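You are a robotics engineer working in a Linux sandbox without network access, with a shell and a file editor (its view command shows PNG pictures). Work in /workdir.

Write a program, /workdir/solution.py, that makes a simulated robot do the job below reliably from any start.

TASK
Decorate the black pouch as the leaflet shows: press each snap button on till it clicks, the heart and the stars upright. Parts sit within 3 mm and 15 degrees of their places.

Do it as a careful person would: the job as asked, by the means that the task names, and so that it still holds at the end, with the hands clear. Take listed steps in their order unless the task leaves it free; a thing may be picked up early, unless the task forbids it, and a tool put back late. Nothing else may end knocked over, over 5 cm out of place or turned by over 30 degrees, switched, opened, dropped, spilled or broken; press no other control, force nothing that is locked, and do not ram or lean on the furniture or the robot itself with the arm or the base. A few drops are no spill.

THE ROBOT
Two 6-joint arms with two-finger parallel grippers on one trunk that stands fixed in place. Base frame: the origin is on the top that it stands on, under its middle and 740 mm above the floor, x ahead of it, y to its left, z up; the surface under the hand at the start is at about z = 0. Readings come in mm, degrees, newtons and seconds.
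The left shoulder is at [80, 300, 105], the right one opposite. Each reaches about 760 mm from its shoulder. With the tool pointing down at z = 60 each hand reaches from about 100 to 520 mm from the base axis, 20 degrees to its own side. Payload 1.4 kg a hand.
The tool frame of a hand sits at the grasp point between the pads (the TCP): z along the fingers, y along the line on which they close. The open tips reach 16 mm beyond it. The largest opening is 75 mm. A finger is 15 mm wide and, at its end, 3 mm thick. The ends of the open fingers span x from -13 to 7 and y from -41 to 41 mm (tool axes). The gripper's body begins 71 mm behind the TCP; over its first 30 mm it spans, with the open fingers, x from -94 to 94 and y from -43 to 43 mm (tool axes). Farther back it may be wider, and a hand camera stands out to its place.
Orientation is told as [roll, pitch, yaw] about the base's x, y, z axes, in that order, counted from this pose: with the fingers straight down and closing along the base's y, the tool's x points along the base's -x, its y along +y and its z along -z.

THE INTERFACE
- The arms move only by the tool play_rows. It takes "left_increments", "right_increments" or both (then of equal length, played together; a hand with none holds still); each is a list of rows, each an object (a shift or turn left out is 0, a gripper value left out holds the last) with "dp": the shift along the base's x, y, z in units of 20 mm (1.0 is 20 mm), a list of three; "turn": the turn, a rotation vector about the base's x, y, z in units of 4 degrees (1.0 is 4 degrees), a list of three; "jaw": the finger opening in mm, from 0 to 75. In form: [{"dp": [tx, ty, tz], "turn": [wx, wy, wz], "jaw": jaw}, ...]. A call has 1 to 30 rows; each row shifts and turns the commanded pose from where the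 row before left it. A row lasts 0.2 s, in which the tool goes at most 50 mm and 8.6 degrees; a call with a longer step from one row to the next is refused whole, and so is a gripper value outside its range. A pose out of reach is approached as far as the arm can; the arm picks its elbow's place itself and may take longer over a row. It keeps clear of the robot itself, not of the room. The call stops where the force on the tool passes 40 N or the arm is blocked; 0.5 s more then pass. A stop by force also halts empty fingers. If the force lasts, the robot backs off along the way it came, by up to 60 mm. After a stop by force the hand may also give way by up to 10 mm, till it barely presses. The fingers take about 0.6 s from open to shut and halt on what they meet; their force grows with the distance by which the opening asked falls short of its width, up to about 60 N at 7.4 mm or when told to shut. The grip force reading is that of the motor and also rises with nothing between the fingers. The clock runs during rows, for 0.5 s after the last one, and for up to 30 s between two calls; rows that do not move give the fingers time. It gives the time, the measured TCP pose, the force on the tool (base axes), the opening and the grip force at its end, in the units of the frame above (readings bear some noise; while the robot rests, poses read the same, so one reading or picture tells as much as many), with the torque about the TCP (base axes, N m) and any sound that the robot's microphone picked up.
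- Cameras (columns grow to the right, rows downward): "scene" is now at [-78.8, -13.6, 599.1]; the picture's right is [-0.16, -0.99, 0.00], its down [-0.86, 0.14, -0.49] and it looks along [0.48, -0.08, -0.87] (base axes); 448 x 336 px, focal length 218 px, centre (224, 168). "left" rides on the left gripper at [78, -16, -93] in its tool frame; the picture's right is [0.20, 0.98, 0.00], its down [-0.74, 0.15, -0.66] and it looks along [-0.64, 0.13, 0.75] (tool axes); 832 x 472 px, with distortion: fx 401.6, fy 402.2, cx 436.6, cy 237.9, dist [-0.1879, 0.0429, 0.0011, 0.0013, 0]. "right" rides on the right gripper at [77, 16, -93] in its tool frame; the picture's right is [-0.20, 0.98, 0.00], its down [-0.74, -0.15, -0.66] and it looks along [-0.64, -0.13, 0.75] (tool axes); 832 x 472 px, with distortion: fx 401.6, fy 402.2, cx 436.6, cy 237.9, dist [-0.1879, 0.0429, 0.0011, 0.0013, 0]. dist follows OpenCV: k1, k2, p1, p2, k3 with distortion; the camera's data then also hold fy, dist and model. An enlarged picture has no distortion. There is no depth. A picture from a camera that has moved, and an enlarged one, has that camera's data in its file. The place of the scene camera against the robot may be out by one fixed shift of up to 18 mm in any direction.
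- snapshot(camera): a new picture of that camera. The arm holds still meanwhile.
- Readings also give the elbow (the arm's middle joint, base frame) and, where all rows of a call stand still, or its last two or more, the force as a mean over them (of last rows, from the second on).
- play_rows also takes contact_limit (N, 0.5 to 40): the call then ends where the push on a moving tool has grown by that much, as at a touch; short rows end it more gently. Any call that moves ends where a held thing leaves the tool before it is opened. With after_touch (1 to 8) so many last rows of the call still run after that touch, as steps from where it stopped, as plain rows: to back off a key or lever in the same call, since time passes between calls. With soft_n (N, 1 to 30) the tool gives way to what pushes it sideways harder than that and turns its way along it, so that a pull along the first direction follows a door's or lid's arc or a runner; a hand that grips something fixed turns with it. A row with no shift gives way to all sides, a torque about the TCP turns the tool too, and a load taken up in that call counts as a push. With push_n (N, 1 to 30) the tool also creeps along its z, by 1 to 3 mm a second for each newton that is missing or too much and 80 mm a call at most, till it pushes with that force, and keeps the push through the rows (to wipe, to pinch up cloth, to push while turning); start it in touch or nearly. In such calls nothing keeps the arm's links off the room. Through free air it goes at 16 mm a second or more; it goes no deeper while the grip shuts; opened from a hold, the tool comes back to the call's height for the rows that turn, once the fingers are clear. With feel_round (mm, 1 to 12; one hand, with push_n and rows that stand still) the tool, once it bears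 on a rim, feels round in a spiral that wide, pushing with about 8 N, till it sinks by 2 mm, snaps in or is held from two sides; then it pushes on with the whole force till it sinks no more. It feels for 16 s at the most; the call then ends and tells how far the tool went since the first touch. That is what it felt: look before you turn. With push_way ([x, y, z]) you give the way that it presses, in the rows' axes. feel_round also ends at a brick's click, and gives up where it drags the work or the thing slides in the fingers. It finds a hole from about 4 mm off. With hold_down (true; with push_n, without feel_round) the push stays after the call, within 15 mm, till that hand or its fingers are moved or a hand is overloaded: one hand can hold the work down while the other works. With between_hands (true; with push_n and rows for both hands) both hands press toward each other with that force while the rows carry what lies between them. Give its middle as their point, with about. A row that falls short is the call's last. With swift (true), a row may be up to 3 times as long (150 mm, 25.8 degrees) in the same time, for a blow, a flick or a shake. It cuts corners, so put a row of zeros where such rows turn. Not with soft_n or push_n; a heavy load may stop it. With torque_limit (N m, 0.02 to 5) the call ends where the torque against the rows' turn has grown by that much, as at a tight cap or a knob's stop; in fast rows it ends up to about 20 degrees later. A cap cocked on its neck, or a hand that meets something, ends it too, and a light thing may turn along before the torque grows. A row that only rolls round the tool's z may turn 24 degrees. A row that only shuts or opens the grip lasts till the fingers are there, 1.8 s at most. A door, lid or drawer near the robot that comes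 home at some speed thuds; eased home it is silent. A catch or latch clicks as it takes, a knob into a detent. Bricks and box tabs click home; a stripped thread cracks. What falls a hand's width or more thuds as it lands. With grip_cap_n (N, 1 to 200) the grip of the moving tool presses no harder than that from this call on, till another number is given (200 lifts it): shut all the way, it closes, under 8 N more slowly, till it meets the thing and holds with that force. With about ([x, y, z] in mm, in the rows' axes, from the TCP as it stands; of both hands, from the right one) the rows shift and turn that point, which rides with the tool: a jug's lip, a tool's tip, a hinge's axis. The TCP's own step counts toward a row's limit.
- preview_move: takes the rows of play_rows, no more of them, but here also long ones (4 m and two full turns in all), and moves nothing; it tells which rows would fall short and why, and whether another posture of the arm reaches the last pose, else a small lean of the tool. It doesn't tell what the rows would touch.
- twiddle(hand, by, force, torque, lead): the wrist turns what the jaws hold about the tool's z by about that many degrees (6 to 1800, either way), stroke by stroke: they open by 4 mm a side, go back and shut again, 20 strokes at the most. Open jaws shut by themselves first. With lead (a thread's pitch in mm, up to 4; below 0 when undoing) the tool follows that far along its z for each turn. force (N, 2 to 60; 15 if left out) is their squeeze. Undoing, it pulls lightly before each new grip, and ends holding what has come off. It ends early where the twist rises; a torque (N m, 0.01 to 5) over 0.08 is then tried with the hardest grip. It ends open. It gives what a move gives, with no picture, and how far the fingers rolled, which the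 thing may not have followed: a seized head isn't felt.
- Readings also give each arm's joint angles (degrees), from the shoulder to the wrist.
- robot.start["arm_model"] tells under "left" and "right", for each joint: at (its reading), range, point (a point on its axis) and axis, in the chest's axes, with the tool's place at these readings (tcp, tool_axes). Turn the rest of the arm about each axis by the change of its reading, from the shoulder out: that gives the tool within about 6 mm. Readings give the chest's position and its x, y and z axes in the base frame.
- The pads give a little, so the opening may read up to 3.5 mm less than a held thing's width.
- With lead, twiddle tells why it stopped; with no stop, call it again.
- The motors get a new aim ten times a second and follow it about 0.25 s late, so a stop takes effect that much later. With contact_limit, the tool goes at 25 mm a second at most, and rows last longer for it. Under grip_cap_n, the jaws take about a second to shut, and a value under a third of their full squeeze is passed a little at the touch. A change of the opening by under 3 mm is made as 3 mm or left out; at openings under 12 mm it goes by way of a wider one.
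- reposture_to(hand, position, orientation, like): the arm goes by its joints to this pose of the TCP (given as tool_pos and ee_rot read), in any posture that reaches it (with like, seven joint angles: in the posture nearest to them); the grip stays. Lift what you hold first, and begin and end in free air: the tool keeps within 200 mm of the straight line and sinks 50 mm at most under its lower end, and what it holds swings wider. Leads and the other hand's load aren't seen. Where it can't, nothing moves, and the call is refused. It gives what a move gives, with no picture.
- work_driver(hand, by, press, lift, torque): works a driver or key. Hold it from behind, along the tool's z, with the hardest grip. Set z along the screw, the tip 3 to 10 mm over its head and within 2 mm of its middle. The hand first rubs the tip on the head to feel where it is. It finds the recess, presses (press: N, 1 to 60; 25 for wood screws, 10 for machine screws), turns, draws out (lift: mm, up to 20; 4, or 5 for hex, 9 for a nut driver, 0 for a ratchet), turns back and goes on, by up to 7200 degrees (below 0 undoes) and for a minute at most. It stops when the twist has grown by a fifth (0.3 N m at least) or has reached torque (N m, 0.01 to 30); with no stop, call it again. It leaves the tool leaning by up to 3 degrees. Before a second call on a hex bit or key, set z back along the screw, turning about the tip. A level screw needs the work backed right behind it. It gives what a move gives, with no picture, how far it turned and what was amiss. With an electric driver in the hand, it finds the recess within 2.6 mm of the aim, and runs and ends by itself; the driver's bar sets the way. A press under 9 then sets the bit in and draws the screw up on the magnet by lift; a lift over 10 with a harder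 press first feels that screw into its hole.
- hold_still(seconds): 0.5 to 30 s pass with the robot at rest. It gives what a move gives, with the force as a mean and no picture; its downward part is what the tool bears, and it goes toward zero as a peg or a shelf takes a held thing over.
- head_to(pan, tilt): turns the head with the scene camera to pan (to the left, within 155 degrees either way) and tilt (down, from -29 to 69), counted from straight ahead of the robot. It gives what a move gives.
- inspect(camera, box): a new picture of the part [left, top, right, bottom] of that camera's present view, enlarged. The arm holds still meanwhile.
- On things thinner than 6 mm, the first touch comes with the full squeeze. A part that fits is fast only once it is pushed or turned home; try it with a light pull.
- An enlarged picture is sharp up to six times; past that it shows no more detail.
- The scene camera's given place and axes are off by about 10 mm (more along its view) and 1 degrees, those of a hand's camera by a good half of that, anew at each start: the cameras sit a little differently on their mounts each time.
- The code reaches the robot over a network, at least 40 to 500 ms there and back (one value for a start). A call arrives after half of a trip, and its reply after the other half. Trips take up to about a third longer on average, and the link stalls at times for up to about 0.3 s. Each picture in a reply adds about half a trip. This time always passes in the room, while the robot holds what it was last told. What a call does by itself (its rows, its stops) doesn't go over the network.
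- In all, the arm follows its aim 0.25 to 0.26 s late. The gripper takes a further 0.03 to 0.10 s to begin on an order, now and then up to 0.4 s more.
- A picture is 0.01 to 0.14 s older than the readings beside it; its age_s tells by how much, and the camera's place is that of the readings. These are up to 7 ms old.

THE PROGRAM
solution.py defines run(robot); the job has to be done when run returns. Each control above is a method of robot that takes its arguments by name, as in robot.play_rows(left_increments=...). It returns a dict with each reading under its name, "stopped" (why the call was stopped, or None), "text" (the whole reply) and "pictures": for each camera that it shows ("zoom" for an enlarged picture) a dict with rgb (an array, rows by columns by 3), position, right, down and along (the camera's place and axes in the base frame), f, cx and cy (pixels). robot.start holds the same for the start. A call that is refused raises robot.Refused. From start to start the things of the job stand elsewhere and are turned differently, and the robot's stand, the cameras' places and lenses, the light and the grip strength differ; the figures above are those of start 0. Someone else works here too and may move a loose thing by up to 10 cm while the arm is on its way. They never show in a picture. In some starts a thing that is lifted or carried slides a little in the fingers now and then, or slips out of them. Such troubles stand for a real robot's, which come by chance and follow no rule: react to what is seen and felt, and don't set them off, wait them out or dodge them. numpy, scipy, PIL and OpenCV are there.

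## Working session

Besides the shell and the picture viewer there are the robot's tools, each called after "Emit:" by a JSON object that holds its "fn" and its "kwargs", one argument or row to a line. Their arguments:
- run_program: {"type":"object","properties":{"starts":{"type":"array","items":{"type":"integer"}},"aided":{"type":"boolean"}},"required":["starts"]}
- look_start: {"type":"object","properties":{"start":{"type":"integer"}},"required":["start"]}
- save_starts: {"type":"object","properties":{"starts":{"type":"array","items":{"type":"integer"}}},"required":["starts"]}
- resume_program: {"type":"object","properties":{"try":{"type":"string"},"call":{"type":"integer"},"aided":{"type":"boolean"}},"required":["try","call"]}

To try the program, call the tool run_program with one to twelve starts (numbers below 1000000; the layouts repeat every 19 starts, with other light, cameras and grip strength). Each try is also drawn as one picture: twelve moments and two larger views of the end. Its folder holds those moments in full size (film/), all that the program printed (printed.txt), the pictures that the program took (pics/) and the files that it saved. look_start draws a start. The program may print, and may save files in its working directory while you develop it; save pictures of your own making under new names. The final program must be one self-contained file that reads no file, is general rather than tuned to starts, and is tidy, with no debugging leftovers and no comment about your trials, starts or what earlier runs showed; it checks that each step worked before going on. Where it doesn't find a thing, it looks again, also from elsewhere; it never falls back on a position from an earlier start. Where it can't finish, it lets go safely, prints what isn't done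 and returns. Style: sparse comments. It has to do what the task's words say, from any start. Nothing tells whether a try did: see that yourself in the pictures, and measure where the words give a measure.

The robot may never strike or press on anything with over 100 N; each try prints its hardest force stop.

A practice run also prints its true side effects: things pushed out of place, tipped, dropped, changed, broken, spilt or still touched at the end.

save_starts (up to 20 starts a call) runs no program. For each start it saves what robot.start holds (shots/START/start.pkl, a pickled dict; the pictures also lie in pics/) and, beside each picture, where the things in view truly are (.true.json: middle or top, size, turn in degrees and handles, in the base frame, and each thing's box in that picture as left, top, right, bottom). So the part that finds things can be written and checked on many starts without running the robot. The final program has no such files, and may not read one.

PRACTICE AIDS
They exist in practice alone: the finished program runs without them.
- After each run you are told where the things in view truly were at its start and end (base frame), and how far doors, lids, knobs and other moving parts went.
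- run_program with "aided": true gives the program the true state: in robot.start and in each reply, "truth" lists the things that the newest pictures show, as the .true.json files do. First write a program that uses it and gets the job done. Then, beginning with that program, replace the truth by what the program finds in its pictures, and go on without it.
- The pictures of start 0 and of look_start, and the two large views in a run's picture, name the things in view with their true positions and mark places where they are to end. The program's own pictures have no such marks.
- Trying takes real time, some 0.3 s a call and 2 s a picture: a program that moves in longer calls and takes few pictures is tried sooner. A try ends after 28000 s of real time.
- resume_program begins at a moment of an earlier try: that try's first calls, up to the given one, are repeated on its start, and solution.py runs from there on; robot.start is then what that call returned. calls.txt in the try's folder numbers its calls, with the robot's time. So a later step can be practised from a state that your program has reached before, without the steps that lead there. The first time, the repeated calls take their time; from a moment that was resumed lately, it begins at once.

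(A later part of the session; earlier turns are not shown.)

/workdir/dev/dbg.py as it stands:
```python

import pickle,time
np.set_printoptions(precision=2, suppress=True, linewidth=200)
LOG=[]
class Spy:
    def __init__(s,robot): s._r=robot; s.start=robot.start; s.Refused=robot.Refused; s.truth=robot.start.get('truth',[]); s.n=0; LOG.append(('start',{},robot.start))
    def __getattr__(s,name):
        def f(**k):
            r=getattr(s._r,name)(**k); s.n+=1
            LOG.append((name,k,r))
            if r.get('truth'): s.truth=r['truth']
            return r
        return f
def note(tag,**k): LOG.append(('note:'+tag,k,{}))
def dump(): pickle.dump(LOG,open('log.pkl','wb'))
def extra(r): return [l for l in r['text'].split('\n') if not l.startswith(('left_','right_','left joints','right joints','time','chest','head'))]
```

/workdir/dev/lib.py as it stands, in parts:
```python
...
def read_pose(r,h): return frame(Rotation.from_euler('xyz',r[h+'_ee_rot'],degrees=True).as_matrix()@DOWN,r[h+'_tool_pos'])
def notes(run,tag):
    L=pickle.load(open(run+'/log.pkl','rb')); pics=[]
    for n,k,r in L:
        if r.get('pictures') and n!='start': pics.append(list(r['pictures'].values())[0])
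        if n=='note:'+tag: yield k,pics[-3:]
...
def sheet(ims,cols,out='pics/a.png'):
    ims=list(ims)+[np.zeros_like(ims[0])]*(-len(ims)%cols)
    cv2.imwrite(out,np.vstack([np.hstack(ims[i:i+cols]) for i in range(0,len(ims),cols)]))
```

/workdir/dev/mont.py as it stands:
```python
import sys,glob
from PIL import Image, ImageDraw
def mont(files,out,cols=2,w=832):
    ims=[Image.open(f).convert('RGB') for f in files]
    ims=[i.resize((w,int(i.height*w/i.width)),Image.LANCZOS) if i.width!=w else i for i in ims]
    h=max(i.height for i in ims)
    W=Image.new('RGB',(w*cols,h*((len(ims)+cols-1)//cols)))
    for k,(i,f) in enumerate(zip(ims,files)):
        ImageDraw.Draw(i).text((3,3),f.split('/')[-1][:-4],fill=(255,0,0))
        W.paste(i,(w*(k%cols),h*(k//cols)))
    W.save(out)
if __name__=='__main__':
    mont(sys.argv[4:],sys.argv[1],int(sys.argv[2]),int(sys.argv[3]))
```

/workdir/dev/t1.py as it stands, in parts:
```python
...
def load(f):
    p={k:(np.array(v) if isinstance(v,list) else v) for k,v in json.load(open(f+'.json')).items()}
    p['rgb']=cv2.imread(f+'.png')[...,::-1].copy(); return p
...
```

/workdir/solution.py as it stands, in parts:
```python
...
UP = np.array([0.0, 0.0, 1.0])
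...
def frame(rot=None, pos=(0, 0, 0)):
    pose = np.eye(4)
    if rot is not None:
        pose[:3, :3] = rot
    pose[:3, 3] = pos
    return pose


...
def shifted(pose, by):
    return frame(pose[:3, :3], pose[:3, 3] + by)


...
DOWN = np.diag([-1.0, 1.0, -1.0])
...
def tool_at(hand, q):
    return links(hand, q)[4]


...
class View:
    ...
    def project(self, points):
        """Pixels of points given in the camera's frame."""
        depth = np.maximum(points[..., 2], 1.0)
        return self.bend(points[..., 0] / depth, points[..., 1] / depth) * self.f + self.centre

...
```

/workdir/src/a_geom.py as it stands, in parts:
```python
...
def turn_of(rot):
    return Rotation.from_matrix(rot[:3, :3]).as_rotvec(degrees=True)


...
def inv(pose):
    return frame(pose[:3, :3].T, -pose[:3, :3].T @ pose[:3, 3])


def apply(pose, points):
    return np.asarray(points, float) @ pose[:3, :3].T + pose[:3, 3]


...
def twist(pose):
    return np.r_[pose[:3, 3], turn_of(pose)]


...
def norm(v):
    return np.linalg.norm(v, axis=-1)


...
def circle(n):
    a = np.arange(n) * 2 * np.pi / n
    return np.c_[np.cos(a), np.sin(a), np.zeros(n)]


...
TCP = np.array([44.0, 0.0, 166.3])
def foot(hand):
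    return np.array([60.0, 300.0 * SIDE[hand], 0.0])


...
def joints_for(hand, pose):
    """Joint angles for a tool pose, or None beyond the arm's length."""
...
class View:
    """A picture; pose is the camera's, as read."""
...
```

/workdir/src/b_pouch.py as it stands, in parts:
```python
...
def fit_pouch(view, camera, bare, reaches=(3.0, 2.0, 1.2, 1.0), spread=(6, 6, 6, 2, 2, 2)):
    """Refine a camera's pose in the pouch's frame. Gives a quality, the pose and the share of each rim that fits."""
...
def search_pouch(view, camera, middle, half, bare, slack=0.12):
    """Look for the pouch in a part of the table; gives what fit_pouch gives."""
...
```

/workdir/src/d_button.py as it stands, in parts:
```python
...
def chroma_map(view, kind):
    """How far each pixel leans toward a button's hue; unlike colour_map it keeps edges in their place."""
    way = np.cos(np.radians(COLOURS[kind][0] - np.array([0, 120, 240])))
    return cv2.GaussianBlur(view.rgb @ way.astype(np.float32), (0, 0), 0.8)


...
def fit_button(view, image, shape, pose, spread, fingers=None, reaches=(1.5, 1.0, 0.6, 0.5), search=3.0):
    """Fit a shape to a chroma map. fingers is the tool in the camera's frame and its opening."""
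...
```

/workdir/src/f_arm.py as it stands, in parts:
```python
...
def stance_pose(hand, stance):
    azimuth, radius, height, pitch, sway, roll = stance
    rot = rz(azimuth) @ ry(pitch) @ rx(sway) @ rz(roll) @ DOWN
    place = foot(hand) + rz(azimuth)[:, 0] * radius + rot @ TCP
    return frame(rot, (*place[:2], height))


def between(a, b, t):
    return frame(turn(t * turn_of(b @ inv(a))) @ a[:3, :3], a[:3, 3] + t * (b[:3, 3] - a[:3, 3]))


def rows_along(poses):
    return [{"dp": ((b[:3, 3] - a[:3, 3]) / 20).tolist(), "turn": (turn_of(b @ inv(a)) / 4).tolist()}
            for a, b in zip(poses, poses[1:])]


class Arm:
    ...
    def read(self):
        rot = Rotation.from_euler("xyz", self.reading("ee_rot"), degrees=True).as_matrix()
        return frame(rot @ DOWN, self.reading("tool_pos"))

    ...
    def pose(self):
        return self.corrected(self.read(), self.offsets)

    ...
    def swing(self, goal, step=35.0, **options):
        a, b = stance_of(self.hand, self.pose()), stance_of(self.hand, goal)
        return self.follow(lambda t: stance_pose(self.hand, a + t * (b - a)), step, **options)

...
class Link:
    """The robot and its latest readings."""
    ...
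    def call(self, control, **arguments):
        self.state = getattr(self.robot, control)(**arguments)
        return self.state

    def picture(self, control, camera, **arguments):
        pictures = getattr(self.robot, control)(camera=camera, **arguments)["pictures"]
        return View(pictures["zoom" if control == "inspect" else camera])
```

Emit:
{"fn": "resume_program", "kwargs": {
  "try": "runs/012_start5",
  "call": 44,
  "aided": true
}}

```text
start 5: the program ran to its end; ended at 65 s after 6 calls; force stops 0; side effects: none; picture: runs/013_start5/film.png
truly, at the start (base frame, mm): leather pouch middle [305.0, -40.0, 7.0], turned -90.0 degrees; round snap button middle [180.0, 17.0, 8.0], turned 18.0 degrees; star snap button middle [411.0, -7.0, 6.0], turned 50.0 degrees; round snap button middle [411.0, -58.0, 8.0], turned 132.0 degrees; round snap button middle [210.0, 279.0, 8.0], turned 152.0 degrees; round snap button middle [81.0, 111.0, 8.0], turned 132.0 degrees; round snap button middle [416.0, -150.0, 8.0], turned 22.0 degrees; round snap button middle [209.0, -152.0, 8.0], turned 116.0 degrees; heart snap button middle [423.0, -228.0, 7.0], turned 61.0 degrees; star snap button middle [83.0, -134.0, 6.0], turned 127.0 degrees; round snap button middle [161.0, -33.0, 8.0], turned -36.0 degrees; spare snap button middle [318.0, -260.0, 17.0], turned -90.0 degrees; spare snap button middle [318.0, 224.0, 17.0], turned -90.0 degrees; button board middle [295.0, -260.0, 6.0], turned -90.0 degrees; button board middle [295.0, 180.0, 6.0], turned -90.0 degrees; leaflet middle [567.0, -14.0, 133.0], turned -90.0 degrees
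truly, at the end (base frame, mm): leather pouch middle [305.0, -40.0, 7.0], turned -90.0 degrees; round snap button middle [180.0, 17.0, 8.0], turned 18.0 degrees; star snap button middle [411.0, -7.0, 6.0], turned 50.0 degrees; round snap button middle [411.0, -58.0, 8.0], turned 132.0 degrees; round snap button middle [210.0, 279.0, 8.0], turned 152.0 degrees; round snap button middle [81.0, 111.0, 8.0], turned 132.0 degrees; round snap button middle [416.0, -150.0, 8.0], turned 22.0 degrees; round snap button middle [317.0, -104.0, 26.0], turned 113.0 degrees; heart snap button middle [423.0, -228.0, 7.0], turned 61.0 degrees; star snap button middle [83.0, -134.0, 6.0], turned 127.0 degrees; round snap button middle [161.0, -33.0, 8.0], turned -36.0 degrees; spare snap button middle [318.0, 224.0, 17.0], turned -90.0 degrees; spare snap button middle [318.0, -260.0, 17.0], turned -90.0 degrees; button board middle [295.0, -260.0, 6.0], turned -90.0 degrees; button board middle [295.0, 180.0, 6.0], turned -90.0 degrees; leaflet middle [567.0, -14.0, 133.0], turned -90.0 degrees
still 41.1 [317.3, -107.8, 47.9] [-1.9, 7.9, 38.1] F [0.5, 0.1, 0.6] [0.68, 0.39, 0.21] 18.5 []
feel 58.5 [318.3, -107.6, 43.5] [-1.5, 8.0, 37.2] F [-0.9, -0.2, 8.7] [-0.15, 0.28, 9.05] 18.5 ['the right tool went since the first touch: [0.3, -0.1, 0.0]']
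unload 61.5 [318.1, -107.4, 43.9] [-1.5, 8.3, 37.9] F [-1.3, -0.2, 4.7] [-1.1, -0.57, 4.72] 18.5 []
open 63.0 [317.7, -108.1, 44.6] [-1.4, 8.4, 37.8] F [0.6, 0.1, 0.1] [0.74, 0.71, 0.37] 30.5 []
up 64.4 [322.0, -105.1, 61.0] [-1.4, 8.4, 37.8] F [-0.4, -0.3, -0.8] None 30.5 []
```

```bash
cd /workdir && sed -i 's/^RIM, RIM_Z, SOCKET_TOP = .*/RIM, RIM_Z, SOCKET_TOP = 9.05, 17.7, 18.0/; s/^SEAM_X, SEAM_Y, SEAM_Z = .*/SEAM_X, SEAM_Y, SEAM_Z = 98.1, -58.7, 14.3/' src/b_pouch.py
cat > dev/e7.py <<'E'
def run(robot):
    robot=Spy(robot); h='right'; rng=np.random.default_rng(0); at=np.zeros(3)
    robot.play_rows(right_increments=[{'dp':[0,0,.2]},{}]); robot.snapshot(camera=h)
    for k in range(24):
        to=rng.uniform(-1,1,3)*[4,4,2]; d=to-at; at=to
        if k<12: rows=[{'dp':list(d/20)},{}]
        else: rows=[{'dp':list(d/20)},{},{},{}]
        robot.play_rows(right_increments=rows); robot.snapshot(camera=h)
        if k%4==3: robot.play_rows(right_increments=[{}]); robot.snapshot(camera=h)
    dump()
E
cat src/a_*.py dev/dbg.py dev/e7.py > solution.py
```

```text
(no output)
```

Emit:
{"fn": "resume_program", "kwargs": {
  "try": "runs/012_start5",
  "call": 44,
  "aided": true
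}}

```text
start 5: the program ran to its end; ended at 80 s after 62 calls; force stops 0; side effects: sp blue is still touched; picture: runs/014_start5/film.png
truly, at the start (base frame, mm): leather pouch middle [305.0, -40.0, 7.0], turned -90.0 degrees; round snap button middle [180.0, 17.0, 8.0], turned 18.0 degrees; star snap button middle [411.0, -7.0, 6.0], turned 50.0 degrees; round snap button middle [411.0, -58.0, 8.0], turned 132.0 degrees; round snap button middle [210.0, 279.0, 8.0], turned 152.0 degrees; round snap button middle [81.0, 111.0, 8.0], turned 132.0 degrees; round snap button middle [416.0, -150.0, 8.0], turned 22.0 degrees; round snap button middle [209.0, -152.0, 8.0], turned 116.0 degrees; heart snap button middle [423.0, -228.0, 7.0], turned 61.0 degrees; star snap button middle [83.0, -134.0, 6.0], turned 127.0 degrees; round snap button middle [161.0, -33.0, 8.0], turned -36.0 degrees; spare snap button middle [318.0, -260.0, 17.0], turned -90.0 degrees; spare snap button middle [318.0, 224.0, 17.0], turned -90.0 degrees; button board middle [295.0, -260.0, 6.0], turned -90.0 degrees; button board middle [295.0, 180.0, 6.0], turned -90.0 degrees; leaflet middle [567.0, -14.0, 133.0], turned -90.0 degrees
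truly, at the end (base frame, mm): leather pouch middle [305.0, -40.0, 7.0], turned -90.0 degrees; round snap button middle [180.0, 17.0, 8.0], turned 18.0 degrees; star snap button middle [411.0, -7.0, 6.0], turned 50.0 degrees; round snap button middle [411.0, -58.0, 8.0], turned 132.0 degrees; round snap button middle [210.0, 279.0, 8.0], turned 152.0 degrees; round snap button middle [81.0, 111.0, 8.0], turned 132.0 degrees; round snap button middle [416.0, -150.0, 8.0], turned 22.0 degrees; round snap button middle [316.0, -102.0, 32.0], turned 114.0 degrees; heart snap button middle [423.0, -228.0, 7.0], turned 61.0 degrees; star snap button middle [83.0, -134.0, 6.0], turned 127.0 degrees; round snap button middle [161.0, -33.0, 8.0], turned -36.0 degrees; spare snap button middle [318.0, 224.0, 17.0], turned -90.0 degrees; spare snap button middle [318.0, -260.0, 17.0], turned -90.0 degrees; button board middle [295.0, -260.0, 6.0], turned -90.0 degrees; button board middle [295.0, 180.0, 6.0], turned -90.0 degrees; leaflet middle [567.0, -14.0, 133.0], turned -90.0 degrees
```

```bash
cd /workdir && cat > dev/t11.py <<'E'
exec(open('dev/lib.py').read())
L=pickle.load(open('runs/014_start5/log.pkl','rb')); h='right'; cam=None; c=np.zeros(3); P0=None
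for name,k,r in L[1:]:
    if name=='play_rows': last=r; c=c+sum(np.array(x.get('dp',[0,0,0]))*20 for x in k['right_increments']); continue
    v=View(r['pictures'][h]); T=read_pose(last,h); X=inv(T)@v.pose
    if cam is None:
        q,cam,rims=search_pouch(v,v.pose,(305,-40),(150,150),np.arange(10)); P=v.pose@inv(cam)
    q,cam,rims=fit_pouch(v,inv(P)@v.pose,np.arange(10))
    tip=apply(inv(X),(0,0,20)); seen=apply(P@cam,tip); read=apply(T,(0,0,20))
    if P0 is None: P0=read-c
    print('q%.1f'%q,'cmd',c.round(1),'read-cmd',(read-P0-c).round(1),'seen-read',(seen-read).round(2),turn_of(P@cam@inv(v.pose)).round(2))
E
python3 dev/t11.py
```

```text
q5.8 cmd [0. 0. 4.] read-cmd [0. 0. 0.] seen-read [-0. -0. -0.] [-0.  0. -0.]
q5.9 cmd [ 1.1 -1.8  2.2] read-cmd [-0.3  0.4  1.2] seen-read [-0.51  0.07  0.08] [-0.06  0.06  0.1 ]
q6.0 cmd [-3.9  2.5  5.7] read-cmd [ 0.7 -1.1  0.7] seen-read [ 0.69 -0.93  0.15] [ 0.04 -0.01 -0.19]
q6.6 cmd [0.9 1.8 4.2] read-cmd [-0.1  0.7  4. ] seen-read [-0.34  0.44 -0.22] [ 0.09 -0.01  0.04]
q6.6 cmd [3.5 2.5 2. ] read-cmd [-1.3 -0.6  3.4] seen-read [-0.35  0.23 -0.17] [0.05 0.03 0.07]
q6.7 cmd [3.5 2.5 2. ] read-cmd [-1.3 -0.6  3.4] seen-read [-0.33  0.23 -0.16] [0.05 0.02 0.06]
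q6.2 cmd [ 2.9 -3.7  4.9] read-cmd [0.4 0.9 0.5] seen-read [-0.29  0.15 -0.34] [0.   0.15 0.06]
q6.3 cmd [-2.6  2.9  4.2] read-cmd [ 2.1 -1.5  1.4] seen-read [ 0.55 -0.93  0.17] [-0.02  0.02 -0.19]
q6.1 cmd [-1.6 -0.6  2.1] read-cmd [-0.1 -0.4  1.6] seen-read [-0.27 -0.26 -0.01] [-0.01  0.08  0.01]
q6.2 cmd [-3.   1.4  4.6] read-cmd [ 0.6 -1.7 -0.5] seen-read [ 0.4  -0.9  -0.25] [ 0.02  0.01 -0.16]
q6.3 cmd [-3.   1.4  4.6] read-cmd [ 0.8 -1.7 -0.6] seen-read [ 0.42 -0.87 -0.2 ] [-0.    0.02 -0.16]
q6.1 cmd [ 0.9 -0.9  6. ] read-cmd [-1.3 -0.1 -0.1] seen-read [-0.63  0.29 -0.18] [0.02 0.01 0.08]
q6.6 cmd [3.8 1.5 4.6] read-cmd [-0.1  0.6  4.1] seen-read [-0.19  0.69 -0.15] [ 0.09 -0.02  0.1 ]
q6.3 cmd [ 1.5 -0.9  2.5] read-cmd [-0.1  0.7  3.1] seen-read [-0.65  0.26 -0.01] [0.02 0.05 0.06]
q6.3 cmd [1.8 0.2 3.2] read-cmd [-0.6  0.   2.5] seen-read [-0.42  0.02 -0.12] [0.03 0.04 0.03]
q6.5 cmd [1.8 0.2 3.2] read-cmd [-0.5 -0.2  2.5] seen-read [-0.5   0.12 -0.09] [0.03 0.02 0.02]
q6.6 cmd [-0.1  3.1  5.7] read-cmd [ 0.8 -1.3  1.5] seen-read [ 0.67 -0.65 -0.44] [ 0.04 -0.01 -0.18]
q5.9 cmd [-1.1  0.6  3.3] read-cmd [ 0.5 -0.5  1.6] seen-read [ 0.28 -0.73 -0.02] [-0.03  0.08 -0.08]
q5.9 cmd [ 0.8 -1.3  3.6] read-cmd [-0.6 -0.1  1.1] seen-read [-0.53  0.23  0.04] [0.01 0.04 0.11]
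q6.1 cmd [ 3.1 -2.2  4.5] read-cmd [-0.9 -0.9  0.5] seen-read [-0.61  0.05 -0.04] [0.02 0.06 0.1 ]
q5.9 cmd [ 3.1 -2.2  4.5] read-cmd [-0.8 -0.9  0.6] seen-read [-0.6   0.05 -0.05] [0.04 0.04 0.1 ]
q6.1 cmd [-3.3  2.7  5.1] read-cmd [ 2.3 -1.6  0.9] seen-read [ 0.77 -0.97 -0.17] [-0.02 -0.01 -0.2 ]
q6.3 cmd [-2.1  3.   2.2] read-cmd [ 1.4 -1.6  3.6] seen-read [ 0.56 -1.03  0.01] [-0.01  0.   -0.18]
q6.1 cmd [-1.3 -2.8  3.8] read-cmd [0.1 1.  1.1] seen-read [-0.65  0.21  0.17] [-0.02  0.08  0.1 ]
q5.9 cmd [ 2.4 -2.2  2.2] read-cmd [-1.7 -1.2  2.7] seen-read [-0.67 -0.07  0.25] [0.02 0.08 0.09]
q5.9 cmd [ 2.4 -2.2  2.2] read-cmd [-1.7 -1.2  2.7] seen-read [-0.65 -0.07  0.25] [0.02 0.06 0.1 ]
q5.9 cmd [-0.8 -2.4  2.4] read-cmd [ 0.6 -0.9  2.3] seen-read [-0.06 -0.35  0.09] [-0.03  0.14  0.01]
q5.8 cmd [ 0.6 -1.6  4.7] read-cmd [-0.7 -1.5  0.7] seen-read [ 0.07 -0.31  0.25] [-0.02  0.12 -0.01]
q6.2 cmd [-2.4  3.5  3.5] read-cmd [ 1.2 -2.4  2.6] seen-read [ 0.55 -0.94  0.04] [ 0.02 -0.01 -0.22]
q6.0 cmd [-3.2  1.   5.7] read-cmd [ 1.6 -0.4  0.6] seen-read [ 0.55 -0.66 -0.  ] [-0.01  0.04 -0.17]
q5.9 cmd [-3.2  1.   5.7] read-cmd [ 1.6 -0.4  0.6] seen-read [ 0.53 -0.66  0.01] [-0.01  0.04 -0.17]
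```

```bash
cd /workdir
ls runs/012_start5/film
```

```text
00_0s.png
01_12s.png
02_22s.png
03_28s.png
04_39s.png
05_50s.png
06_61s.png
07_74s.png
08_86s.png
09_93s.png
10_103s.png
11_111s.png
```

View /workdir/runs/012_start5/film.png

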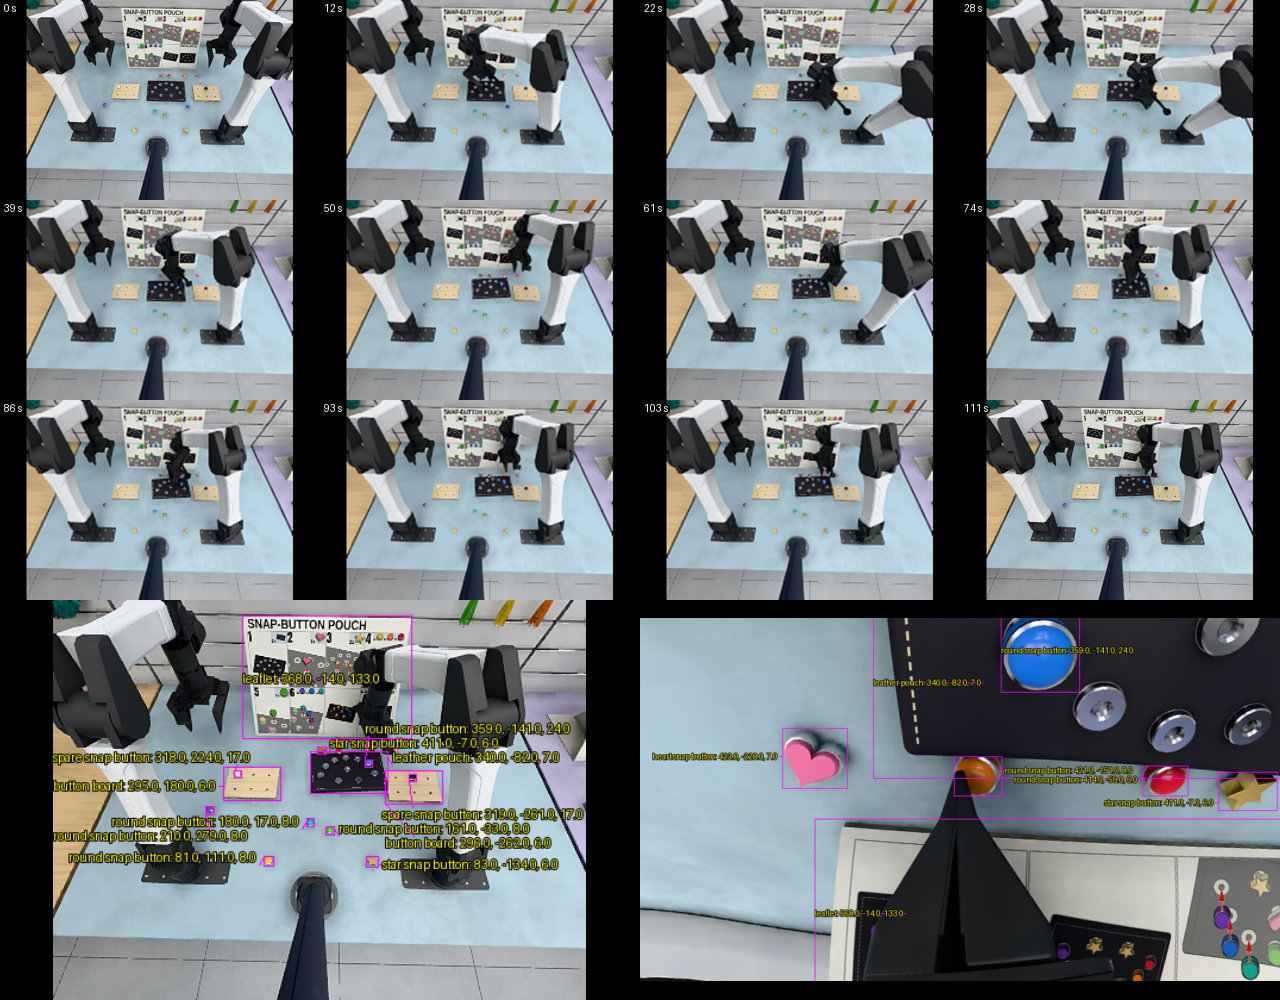

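```bash
cd /workdir && cat > dev/e8.py <<'E'
def run(robot):
    robot=Spy(robot); link=Link(robot); h='right'; arm=Arm(link,h)
    try:
        def scan(poses):
            rows=rows_along([arm.read()]+poses)
            return robot.preview_move(right_increments=rows)['text']
        arm.swing(stance_pose(h,[40,280,75,0,0,0]))
        for z in (20,70):
          for pitch,roll in ((0,0),(0,45),(0,90),(0,-90),(0,115),(-20,0),(20,0),(20,90),(35,0),(-20,90)):
            st=[[40,r,z,pitch,0,roll] for r in range(280,60,-10)]
            t=scan([stance_pose(h,s) for s in st]); note('scan',st=st,text=t)
            if z==20 and pitch==0 and roll==0: print(t)
        for roll in (0,90,-90):
          for r in (200,260):
            st=[[a,r,20,0,0,roll] for a in range(40,175,5)]
            t=scan([stance_pose(h,s) for s in st]); note('scan',st=st,text=t)
            st=[[a,r,20,0,0,roll] for a in range(40,-150,-10)]
            t=scan([stance_pose(h,s) for s in st]); note('scan',st=st,text=t)
        link.call('head_to',pan=-15,tilt=45)
        for roll in (0,90):
            arm.swing(stance_pose(h,[60,240,300,-60,0,roll]))
            w=link.picture('snapshot','scene'); c=w.project(apply(inv(w.pose)@arm.read(),(0,0,-100)))
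            link.picture('inspect','scene',box=[int(c[0]-80),int(c[1]-60),int(c[0]+80),int(c[1]+60)]); note('hand',T=arm.read())
    finally: dump()
E
cat src/[a-w]_*.py dev/dbg.py dev/e8.py > solution.py
```

```text
(no output)
```

Emit:
{"fn": "run_program", "kwargs": {
  "starts": [9],
  "aided": true
}}

```text
start 9: the program ran to its end; ended at 15 s after 40 calls; force stops 0; side effects: none; picture: runs/015_start9/film.png
truly, at the start (base frame, mm): leather pouch middle [305.0, 60.0, 7.0], turned -90.0 degrees; star snap button middle [396.0, 228.0, 6.0], turned -25.0 degrees; round snap button middle [139.0, 136.0, 8.0], turned 41.0 degrees; round snap button middle [69.0, 148.0, 8.0], turned 43.0 degrees; round snap button middle [398.0, 183.0, 8.0], turned -7.0 degrees; round snap button middle [422.0, -60.0, 8.0], turned -22.0 degrees; round snap button middle [352.0, -261.0, 8.0], turned 120.0 degrees; heart snap button middle [183.0, -126.0, 7.0], turned 14.0 degrees; star snap button middle [397.0, -126.0, 6.0], turned 57.0 degrees; spare snap button middle [318.0, 324.0, 17.0], turned -90.0 degrees; button board middle [295.0, 280.0, 6.0], turned -90.0 degrees; button board middle [295.0, -160.0, 6.0], turned -90.0 degrees; leaflet middle [572.0, 129.0, 133.0], turned -88.0 degrees; suede tassel middle [649.0, -270.0, 305.0], turned -96.0 degrees; suede tassel middle [649.0, -360.0, 305.0], turned -91.0 degrees; suede tassel middle [649.0, -450.0, 305.0], turned -86.0 degrees
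truly, at the end (base frame, mm): leather pouch middle [305.0, 60.0, 7.0], turned -90.0 degrees; star snap button middle [396.0, 228.0, 6.0], turned -25.0 degrees; round snap button middle [139.0, 136.0, 8.0], turned 41.0 degrees; round snap button middle [69.0, 148.0, 8.0], turned 43.0 degrees; round snap button middle [398.0, 183.0, 8.0], turned -7.0 degrees; round snap button middle [422.0, -60.0, 8.0], turned -22.0 degrees; round snap button middle [352.0, -261.0, 8.0], turned 120.0 degrees; heart snap button middle [183.0, -126.0, 7.0], turned 14.0 degrees; star snap button middle [397.0, -126.0, 6.0], turned 57.0 degrees; round snap button middle [174.0, -23.0, 8.0], turned 29.0 degrees; spare snap button middle [318.0, 324.0, 17.0], turned -90.0 degrees; button board middle [295.0, 280.0, 6.0], turned -90.0 degrees; leaflet middle [572.0, 129.0, 133.0], turned -88.0 degrees; spare snap button middle [318.0, -160.0, 17.0], turned -90.0 degrees; button board middle [295.0, -160.0, 6.0], turned -90.0 degrees
right hand would fall short: row 9, 10, 11, 12, 13, 14, 15, 16, 17, 18, 19, 20, 21, 22 (row 9: the arm would meet the robot's body; short by 9.0 mm and 0.0 degrees; no clear posture reaches the last pose from here)
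```

```bash
cd /workdir && cat > dev/t12.py <<'E'
exec(open('dev/lib.py').read())
import re
for k,_ in notes('runs/015_start9','scan'):
    m=re.search(r'\(row (\d+): ([^;]*);',k['text'])
    if not m: print(k['st'][0],'..',k['st'][-1],'ok',k['text'][:60]); continue
    s=k['st'][int(m[1])-1]; T=stance_pose('right',s); print(s,m[2],'q',joints_for('right',T).round(0),'tcp',(T[:3,3]-foot('right')).round(0))
ims=[]
for k,p in notes('runs/015_start9','hand'):
    v=View(p[-1]); im=cv2.resize(v.rgb[...,::-1].astype(np.uint8),None,fx=2,fy=2,interpolation=cv2.INTER_CUBIC); M=inv(v.pose)@k['T']
    for x in range(-120,121,20):
      for z in range(-240,21,20):
        p=(x,0,z) if not ims else (-44,x,z)
        a=v.project(apply(M,p))*2; cv2.circle(im,(int(a[0]),int(a[1])),2,(0,0,255) if x==0 or z==0 else (0,255,0),-1)
    ims.append(im)
sheet(ims,2)
E
python3 dev/t12.py
```

```text
[40, 200, 20, 0, 0, 0] the arm would meet the robot's body q [ 40. -11. 139.  52.  -0.   0.] tcp [120. 100.  20.]
[40, 140, 20, 0, 0, 45] the arm would meet the robot's body q [ 40. -27. 149.  58.  -0.  45.] tcp [103.  46.  20.]
[40, 120, 20, 0, 0, 90] the arm would meet the robot's body q [ 40. -33. 152.  61.  -0.  90.] tcp [120.  43.  20.]
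[40, 140, 20, 0, 0, -90] the arm would meet the robot's body q [ 40. -27. 149.  58.  -0. -90.] tcp [ 79. 124.  20.]
[40, 140, 20, 0, 0, 115] the arm would meet the robot's body q [ 40. -27. 149.  58.  -0. 115.] tcp [147.  71.  20.]
[40, 180, 20, -20, 0, 0] the arm would meet the robot's body q [ 40. -23. 147.  36.   0.  -0.] tcp [150. 126.  20.]
[40, 220, 20, 20, 0, 0] the arm would meet the robot's body q [ 40.   3. 134.  63.  -0.  -0.] tcp [93. 78. 20.]
[40, 160, 20, 20, 0, 90] the arm would meet the robot's body q [ 40. -13. 144.  69.  -0.  90.] tcp [107.  33.  20.]
[40, 220, 20, 35, 0, 0] the arm would meet the robot's body q [ 40.  12. 134.  69.   0.  -0.] tcp [68. 57. 20.]
[40, 110, 20, -20, 0, 90] the arm would meet the robot's body q [ 40. -44. 159.  45.  -0.  90.] tcp [156.  74.  20.]
[40, 170, 70, 0, 0, 0] the arm would meet the robot's body q [ 40. -22. 135.  67.  -0.   0.] tcp [97. 81. 70.]
[40, 140, 70, 0, 0, 45] the arm would meet the robot's body q [ 40. -30. 139.  71.  -0.  45.] tcp [103.  46.  70.]
[40, 120, 70, 0, 0, 90] the arm would meet the robot's body q [ 40. -35. 141.  74.  -0.  90.] tcp [120.  43.  70.]
[40, 120, 70, 0, 0, -90] the arm would meet the robot's body q [ 40. -35. 141.  74.  -0. -90.] tcp [ 64. 111.  70.]
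[40, 130, 70, 0, 0, 115] the arm would meet the robot's body q [ 40. -32. 140.  72.  -0. 115.] tcp [139.  65.  70.]
[40, 160, 70, -20, 0, 0] the arm would meet the robot's body q [ 40. -31. 140.  52.   0.  -0.] tcp [134. 113.  70.]
[40, 190, 70, 20, 0, 0] the arm would meet the robot's body q [ 40.  -9. 133.  77.   0.  -0.] tcp [70. 59. 70.]
[40, 160, 70, 20, 0, 90] the arm would meet the robot's body q [ 40. -18. 135.  82.  -0.  90.] tcp [107.  33.  70.]
[40, 220, 70, 35, 0, 0] the arm would meet the robot's body q [ 40.   5. 129.  81.   0.  -0.] tcp [68. 57. 70.]
[40, 90, 70, -20, 0, 90] the arm would meet the robot's body q [ 40. -51. 149.  62.   0.  90.] tcp [141.  61.  70.]
[40, 200, 20, 0, 0, 0] the arm would meet the robot's body q [ 40. -11. 139.  52.  -0.   0.] tcp [120. 100.  20.]
[40, 200, 20, 0, 0, 0] the arm would meet the robot's body q [ 40. -11. 139.  52.  -0.   0.] tcp [120. 100.  20.]
[85, 260, 20, 0, 0, 0] the arm would meet the robot's body q [ 85.   3. 127.  51.  -0.   0.] tcp [ 19. 215.  20.]
[40, 260, 20, 0, 0, 0] .. [-140, 260, 20, 0, 0, 0] ok every row is in reach
[110, 200, 20, 0, 0, 90] the arm would meet the robot's body q [110. -11. 139.  52.  -0.  90.] tcp [-27. 203.  20.]
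[40, 200, 20, 0, 0, 90] .. [-140, 200, 20, 0, 0, 90] ok every row is in reach
[90, 260, 20, 0, 0, 90] the arm would meet the robot's body q [ 90.   3. 127.  51.  -0.  90.] tcp [ 44. 260.  20.]
[40, 260, 20, 0, 0, 90] .. [-140, 260, 20, 0, 0, 90] ok every row is in reach
[90, 200, 20, 0, 0, -90] the arm would meet the robot's body q [ 90. -11. 139.  52.  -0. -90.] tcp [-44. 200.  20.]
[40, 200, 20, 0, 0, -90] .. [-140, 200, 20, 0, 0, -90] ok every row is in reach
[75, 260, 20, 0, 0, -90] the arm would meet the robot's body q [ 75.   3. 127.  51.  -0. -90.] tcp [ 25. 263.  20.]
[40, 260, 20, 0, 0, -90] .. [-140, 260, 20, 0, 0, -90] ok every row is in reach
```

View /workdir/pics/a.png

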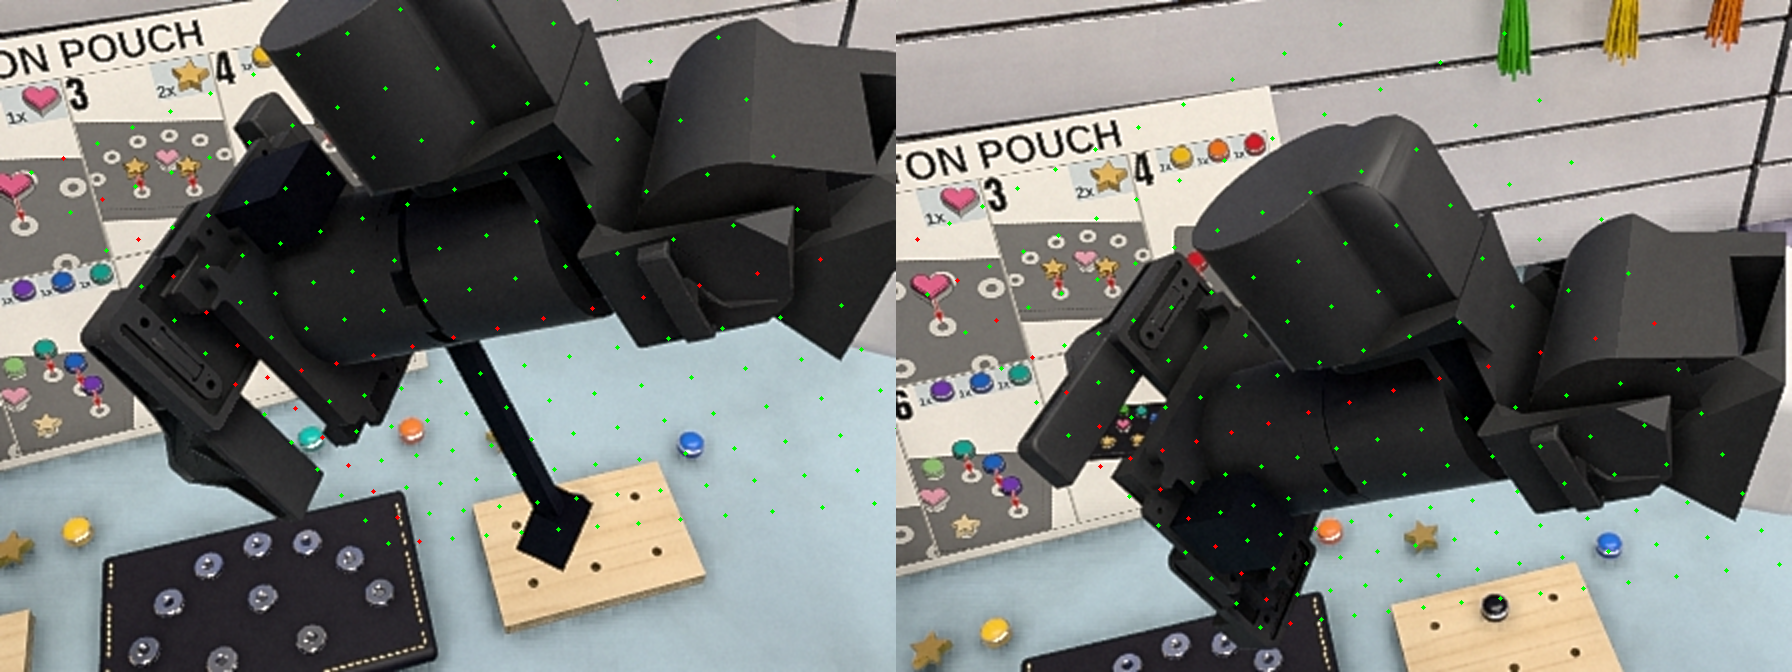

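```bash
cd /workdir
python3 dev/mont.py pics/a.png 5 400 $(for i in $(seq 0 18); do echo shots/$i/pics/000_scene.png; done)
```

```text
(no output)
```

View /workdir/pics/a.png

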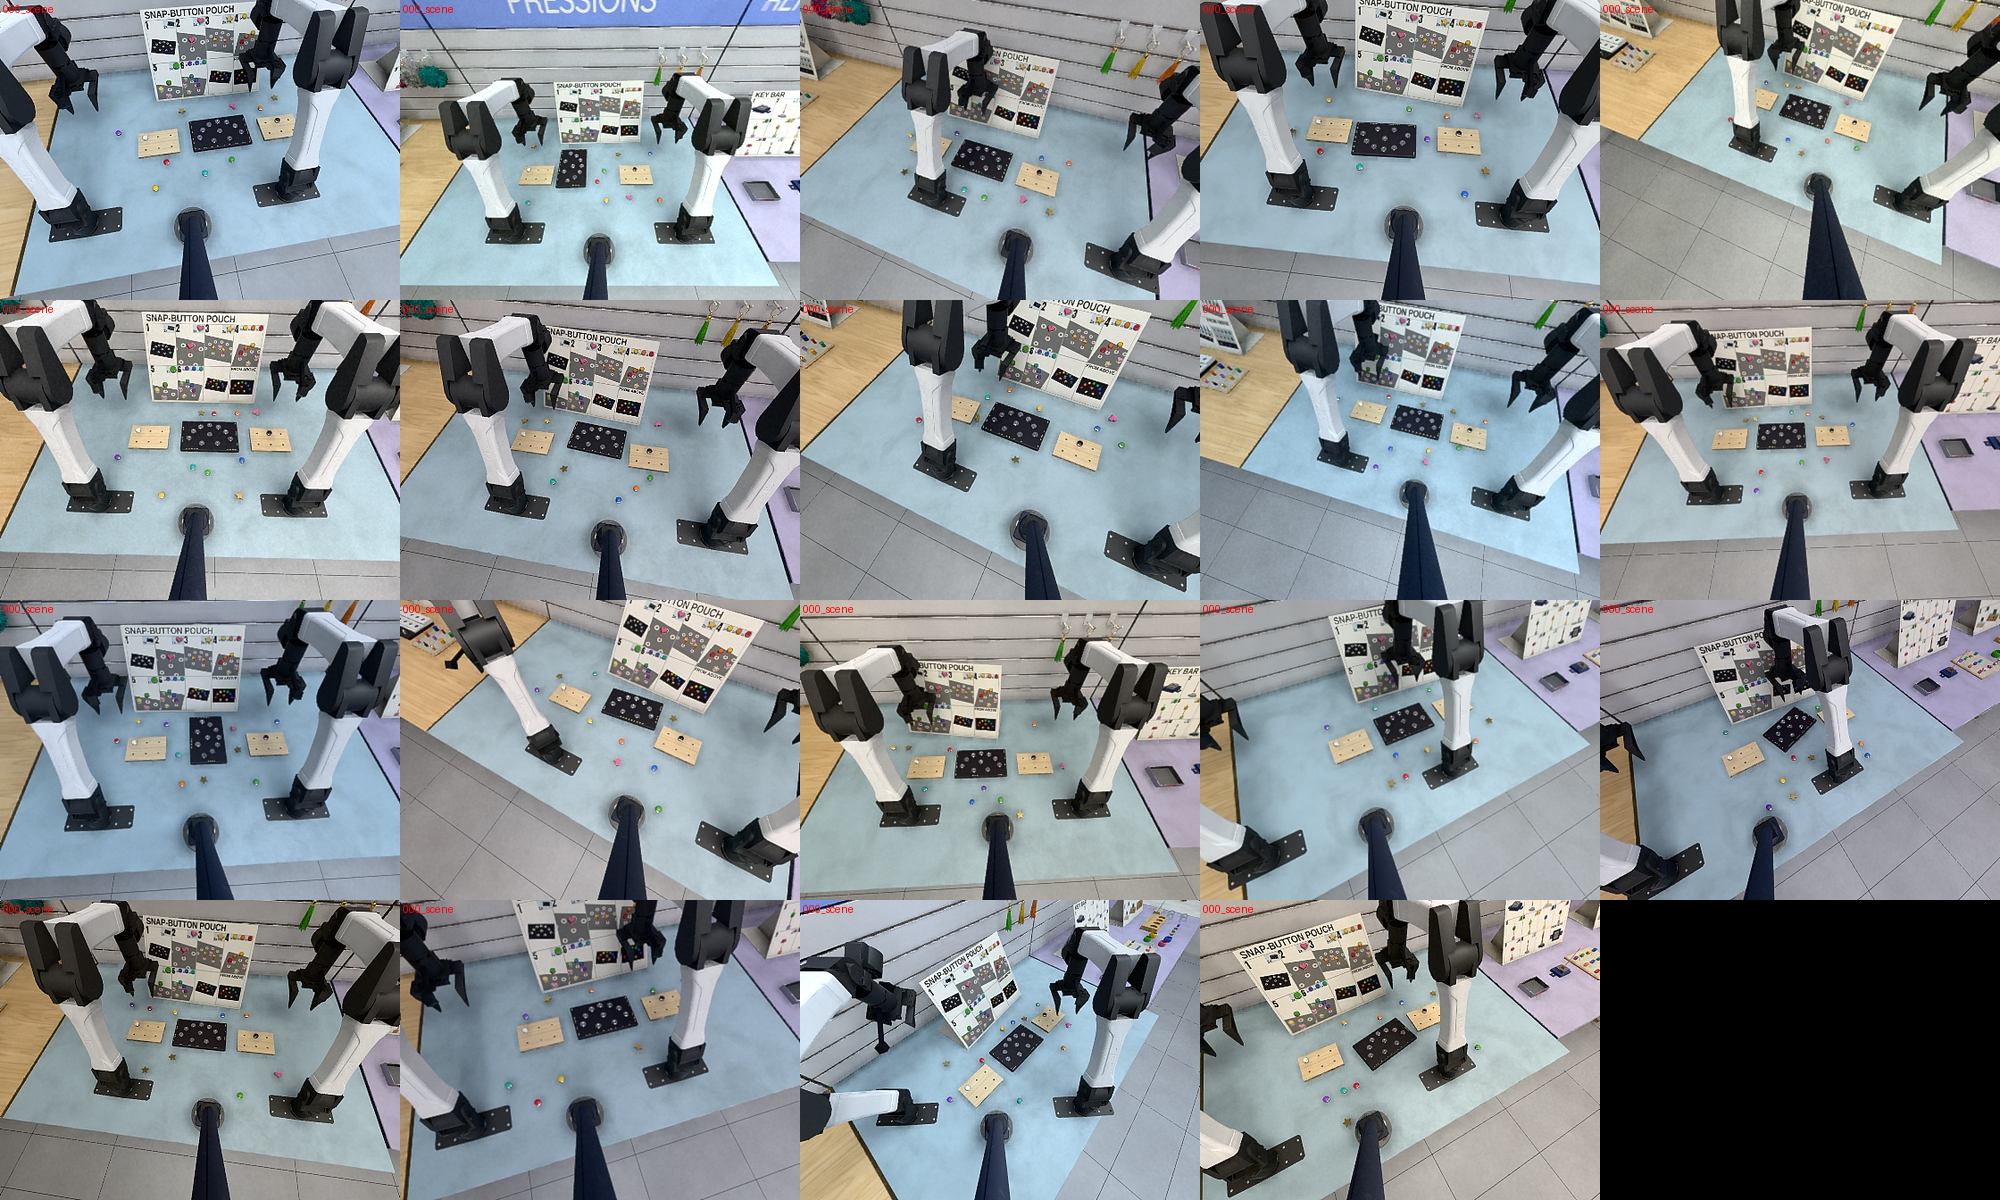

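```bash
cd /workdir && cat > dev/t13.py <<'E'
exec(open('dev/lib.py').read())
for run,tag in (('runs/012_start5','fit'),('runs/011_start5','fit')):
  for k,pics in notes(run,tag):
    if k['q']<.6: continue
    z,w=View(pics[-1]),View(pics[-2]); kind=k['kind']; S=SHAPES[kind]
    if not w.dist.any(): continue
    sp=[5,5,5,3,3,5]
    a,qa=fit_button(z,chroma_map(z,kind),S,k['pose'],sp,k['fingers']); b,qb=fit_button(w,chroma_map(w,kind),S,a,sp,k['fingers'])
    print(kind,'%.2f %.2f'%(qa,qb),'d',a[2,3].round(),twist(inv(a)@b),(norm(b[:3,3])-norm(a[:3,3])).round(2), np.abs(z.pose-w.pose).max().round(2))
E
python3 dev/t13.py
```

```text
blue 1.00 1.00 d 167.0 [ 1.17  0.51 -3.16 -0.99  1.21 -0.  ] 3.38 0.3
blue 1.00 1.00 d 156.0 [ 1.08  0.54 -2.7  -0.7   1.04 -0.  ] 2.94 0.0
blue 0.97 1.00 d 144.0 [ 1.37  0.74 -3.05 -0.67  1.26  0.  ] 3.41 0.0
blue 0.96 1.00 d 142.0 [ 1.34  0.69 -2.85 -0.74  1.3  -0.  ] 3.2 0.0
blue 0.95 1.00 d 142.0 [ 2.13  0.11 -3.7  -3.4  -0.15  0.  ] 4.19 0.1
blue 0.96 1.00 d 141.0 [ 0.78 -0.29 -2.03 -3.38  1.3  -0.  ] 2.02 0.0
blue 0.95 1.00 d 141.0 [ 0.82 -0.34 -2.08 -3.56  1.27 -0.  ] 2.07 0.1
heart 0.93 1.00 d 169.0 [-0.21  0.57 -0.    2.6   0.8   0.8 ] -0.19 0.0
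heart 0.97 1.00 d 144.0 [-0.42 -0.23  0.43  0.74  2.74  1.82] -0.53 0.0
heart 0.94 1.00 d 142.0 [ 0.29  0.26 -0.64 -1.23 -0.87 -0.82] 0.73 0.0
heart 0.94 1.00 d 140.0 [ 0.37  0.03 -0.45 -1.97 -1.77 -1.34] 0.48 0.1
orange 0.95 1.00 d 153.0 [-0.06 -0.3  -1.02 -2.07  0.6   0.  ] 0.94 0.0
orange 1.00 1.00 d 152.0 [ 0.67 -0.34 -1.95 -1.74 -1.96  0.  ] 2.03 0.0
orange 0.69 0.70 d 147.0 [ 0.41 -0.19 -2.09 -0.51  1.04 -0.  ] 2.12 0.0
orange 0.71 0.69 d 145.0 [ 0.61 -0.22 -1.85 -0.67  0.14 -0.  ] 1.96 0.1
blue 1.00 1.00 d 169.0 [ 0.61  0.32 -2.44 -0.57  1.8  -0.  ] 2.5 0.0
blue 1.00 1.00 d 151.0 [ 0.96  0.53 -2.7  -0.64  0.98 -0.  ] 2.9 0.0
heart 0.97 1.00 d 179.0 [ 0.51 -0.01 -1.52  1.98 -0.97  0.43] 1.55 0.2
heart 0.97 1.00 d 148.0 [-0.43 -0.74 -1.39  0.34  0.83 -0.25] 1.62 0.1
heart 0.82 0.81 d 140.0 [ 0.87  1.02  0.78  1.16 -1.7   0.99] -1.37 0.0
```

```bash
cd /workdir
cat > dev/e7.py <<'E'
def run(robot):
    robot=Spy(robot); link=Link(robot); h='right'; rng=np.random.default_rng(0); at=np.zeros(3)
    def read(): return frame(Rotation.from_euler('xyz',link.state[h+'_ee_rot'],degrees=True).as_matrix()@DOWN,link.state[h+'_tool_pos'])
    link.call('play_rows',right_increments=[{'dp':[0,0,.1]},{}])
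    T=read(); q=joints_for(h,T); dq=joints_for(h,shifted(T,UP*8))-q; dq=np.sign(dq)*np.maximum(np.abs(dq),.9); dq[[0,4,5]]=.9,-1.2,1.5
    B=tool_at(h,q+dq); print(dq,(B-T)[:3,3])
    for k in range(14):
        to=rng.uniform(-1,1,3)*[2,2,1]; d=to-at; at=to
        n=2 if k<7 else 5
        rows=rows_along([shifted(T,-d),B,B]+[between(B,T,t) for t in np.arange(1,n+1)/n])+[{}]
        link.call('play_rows',right_increments=rows); robot.snapshot(camera=h)
    dump()
E
cat src/[a-w]_*.py dev/dbg.py dev/e7.py > solution.py
```

```text
(no output)
```

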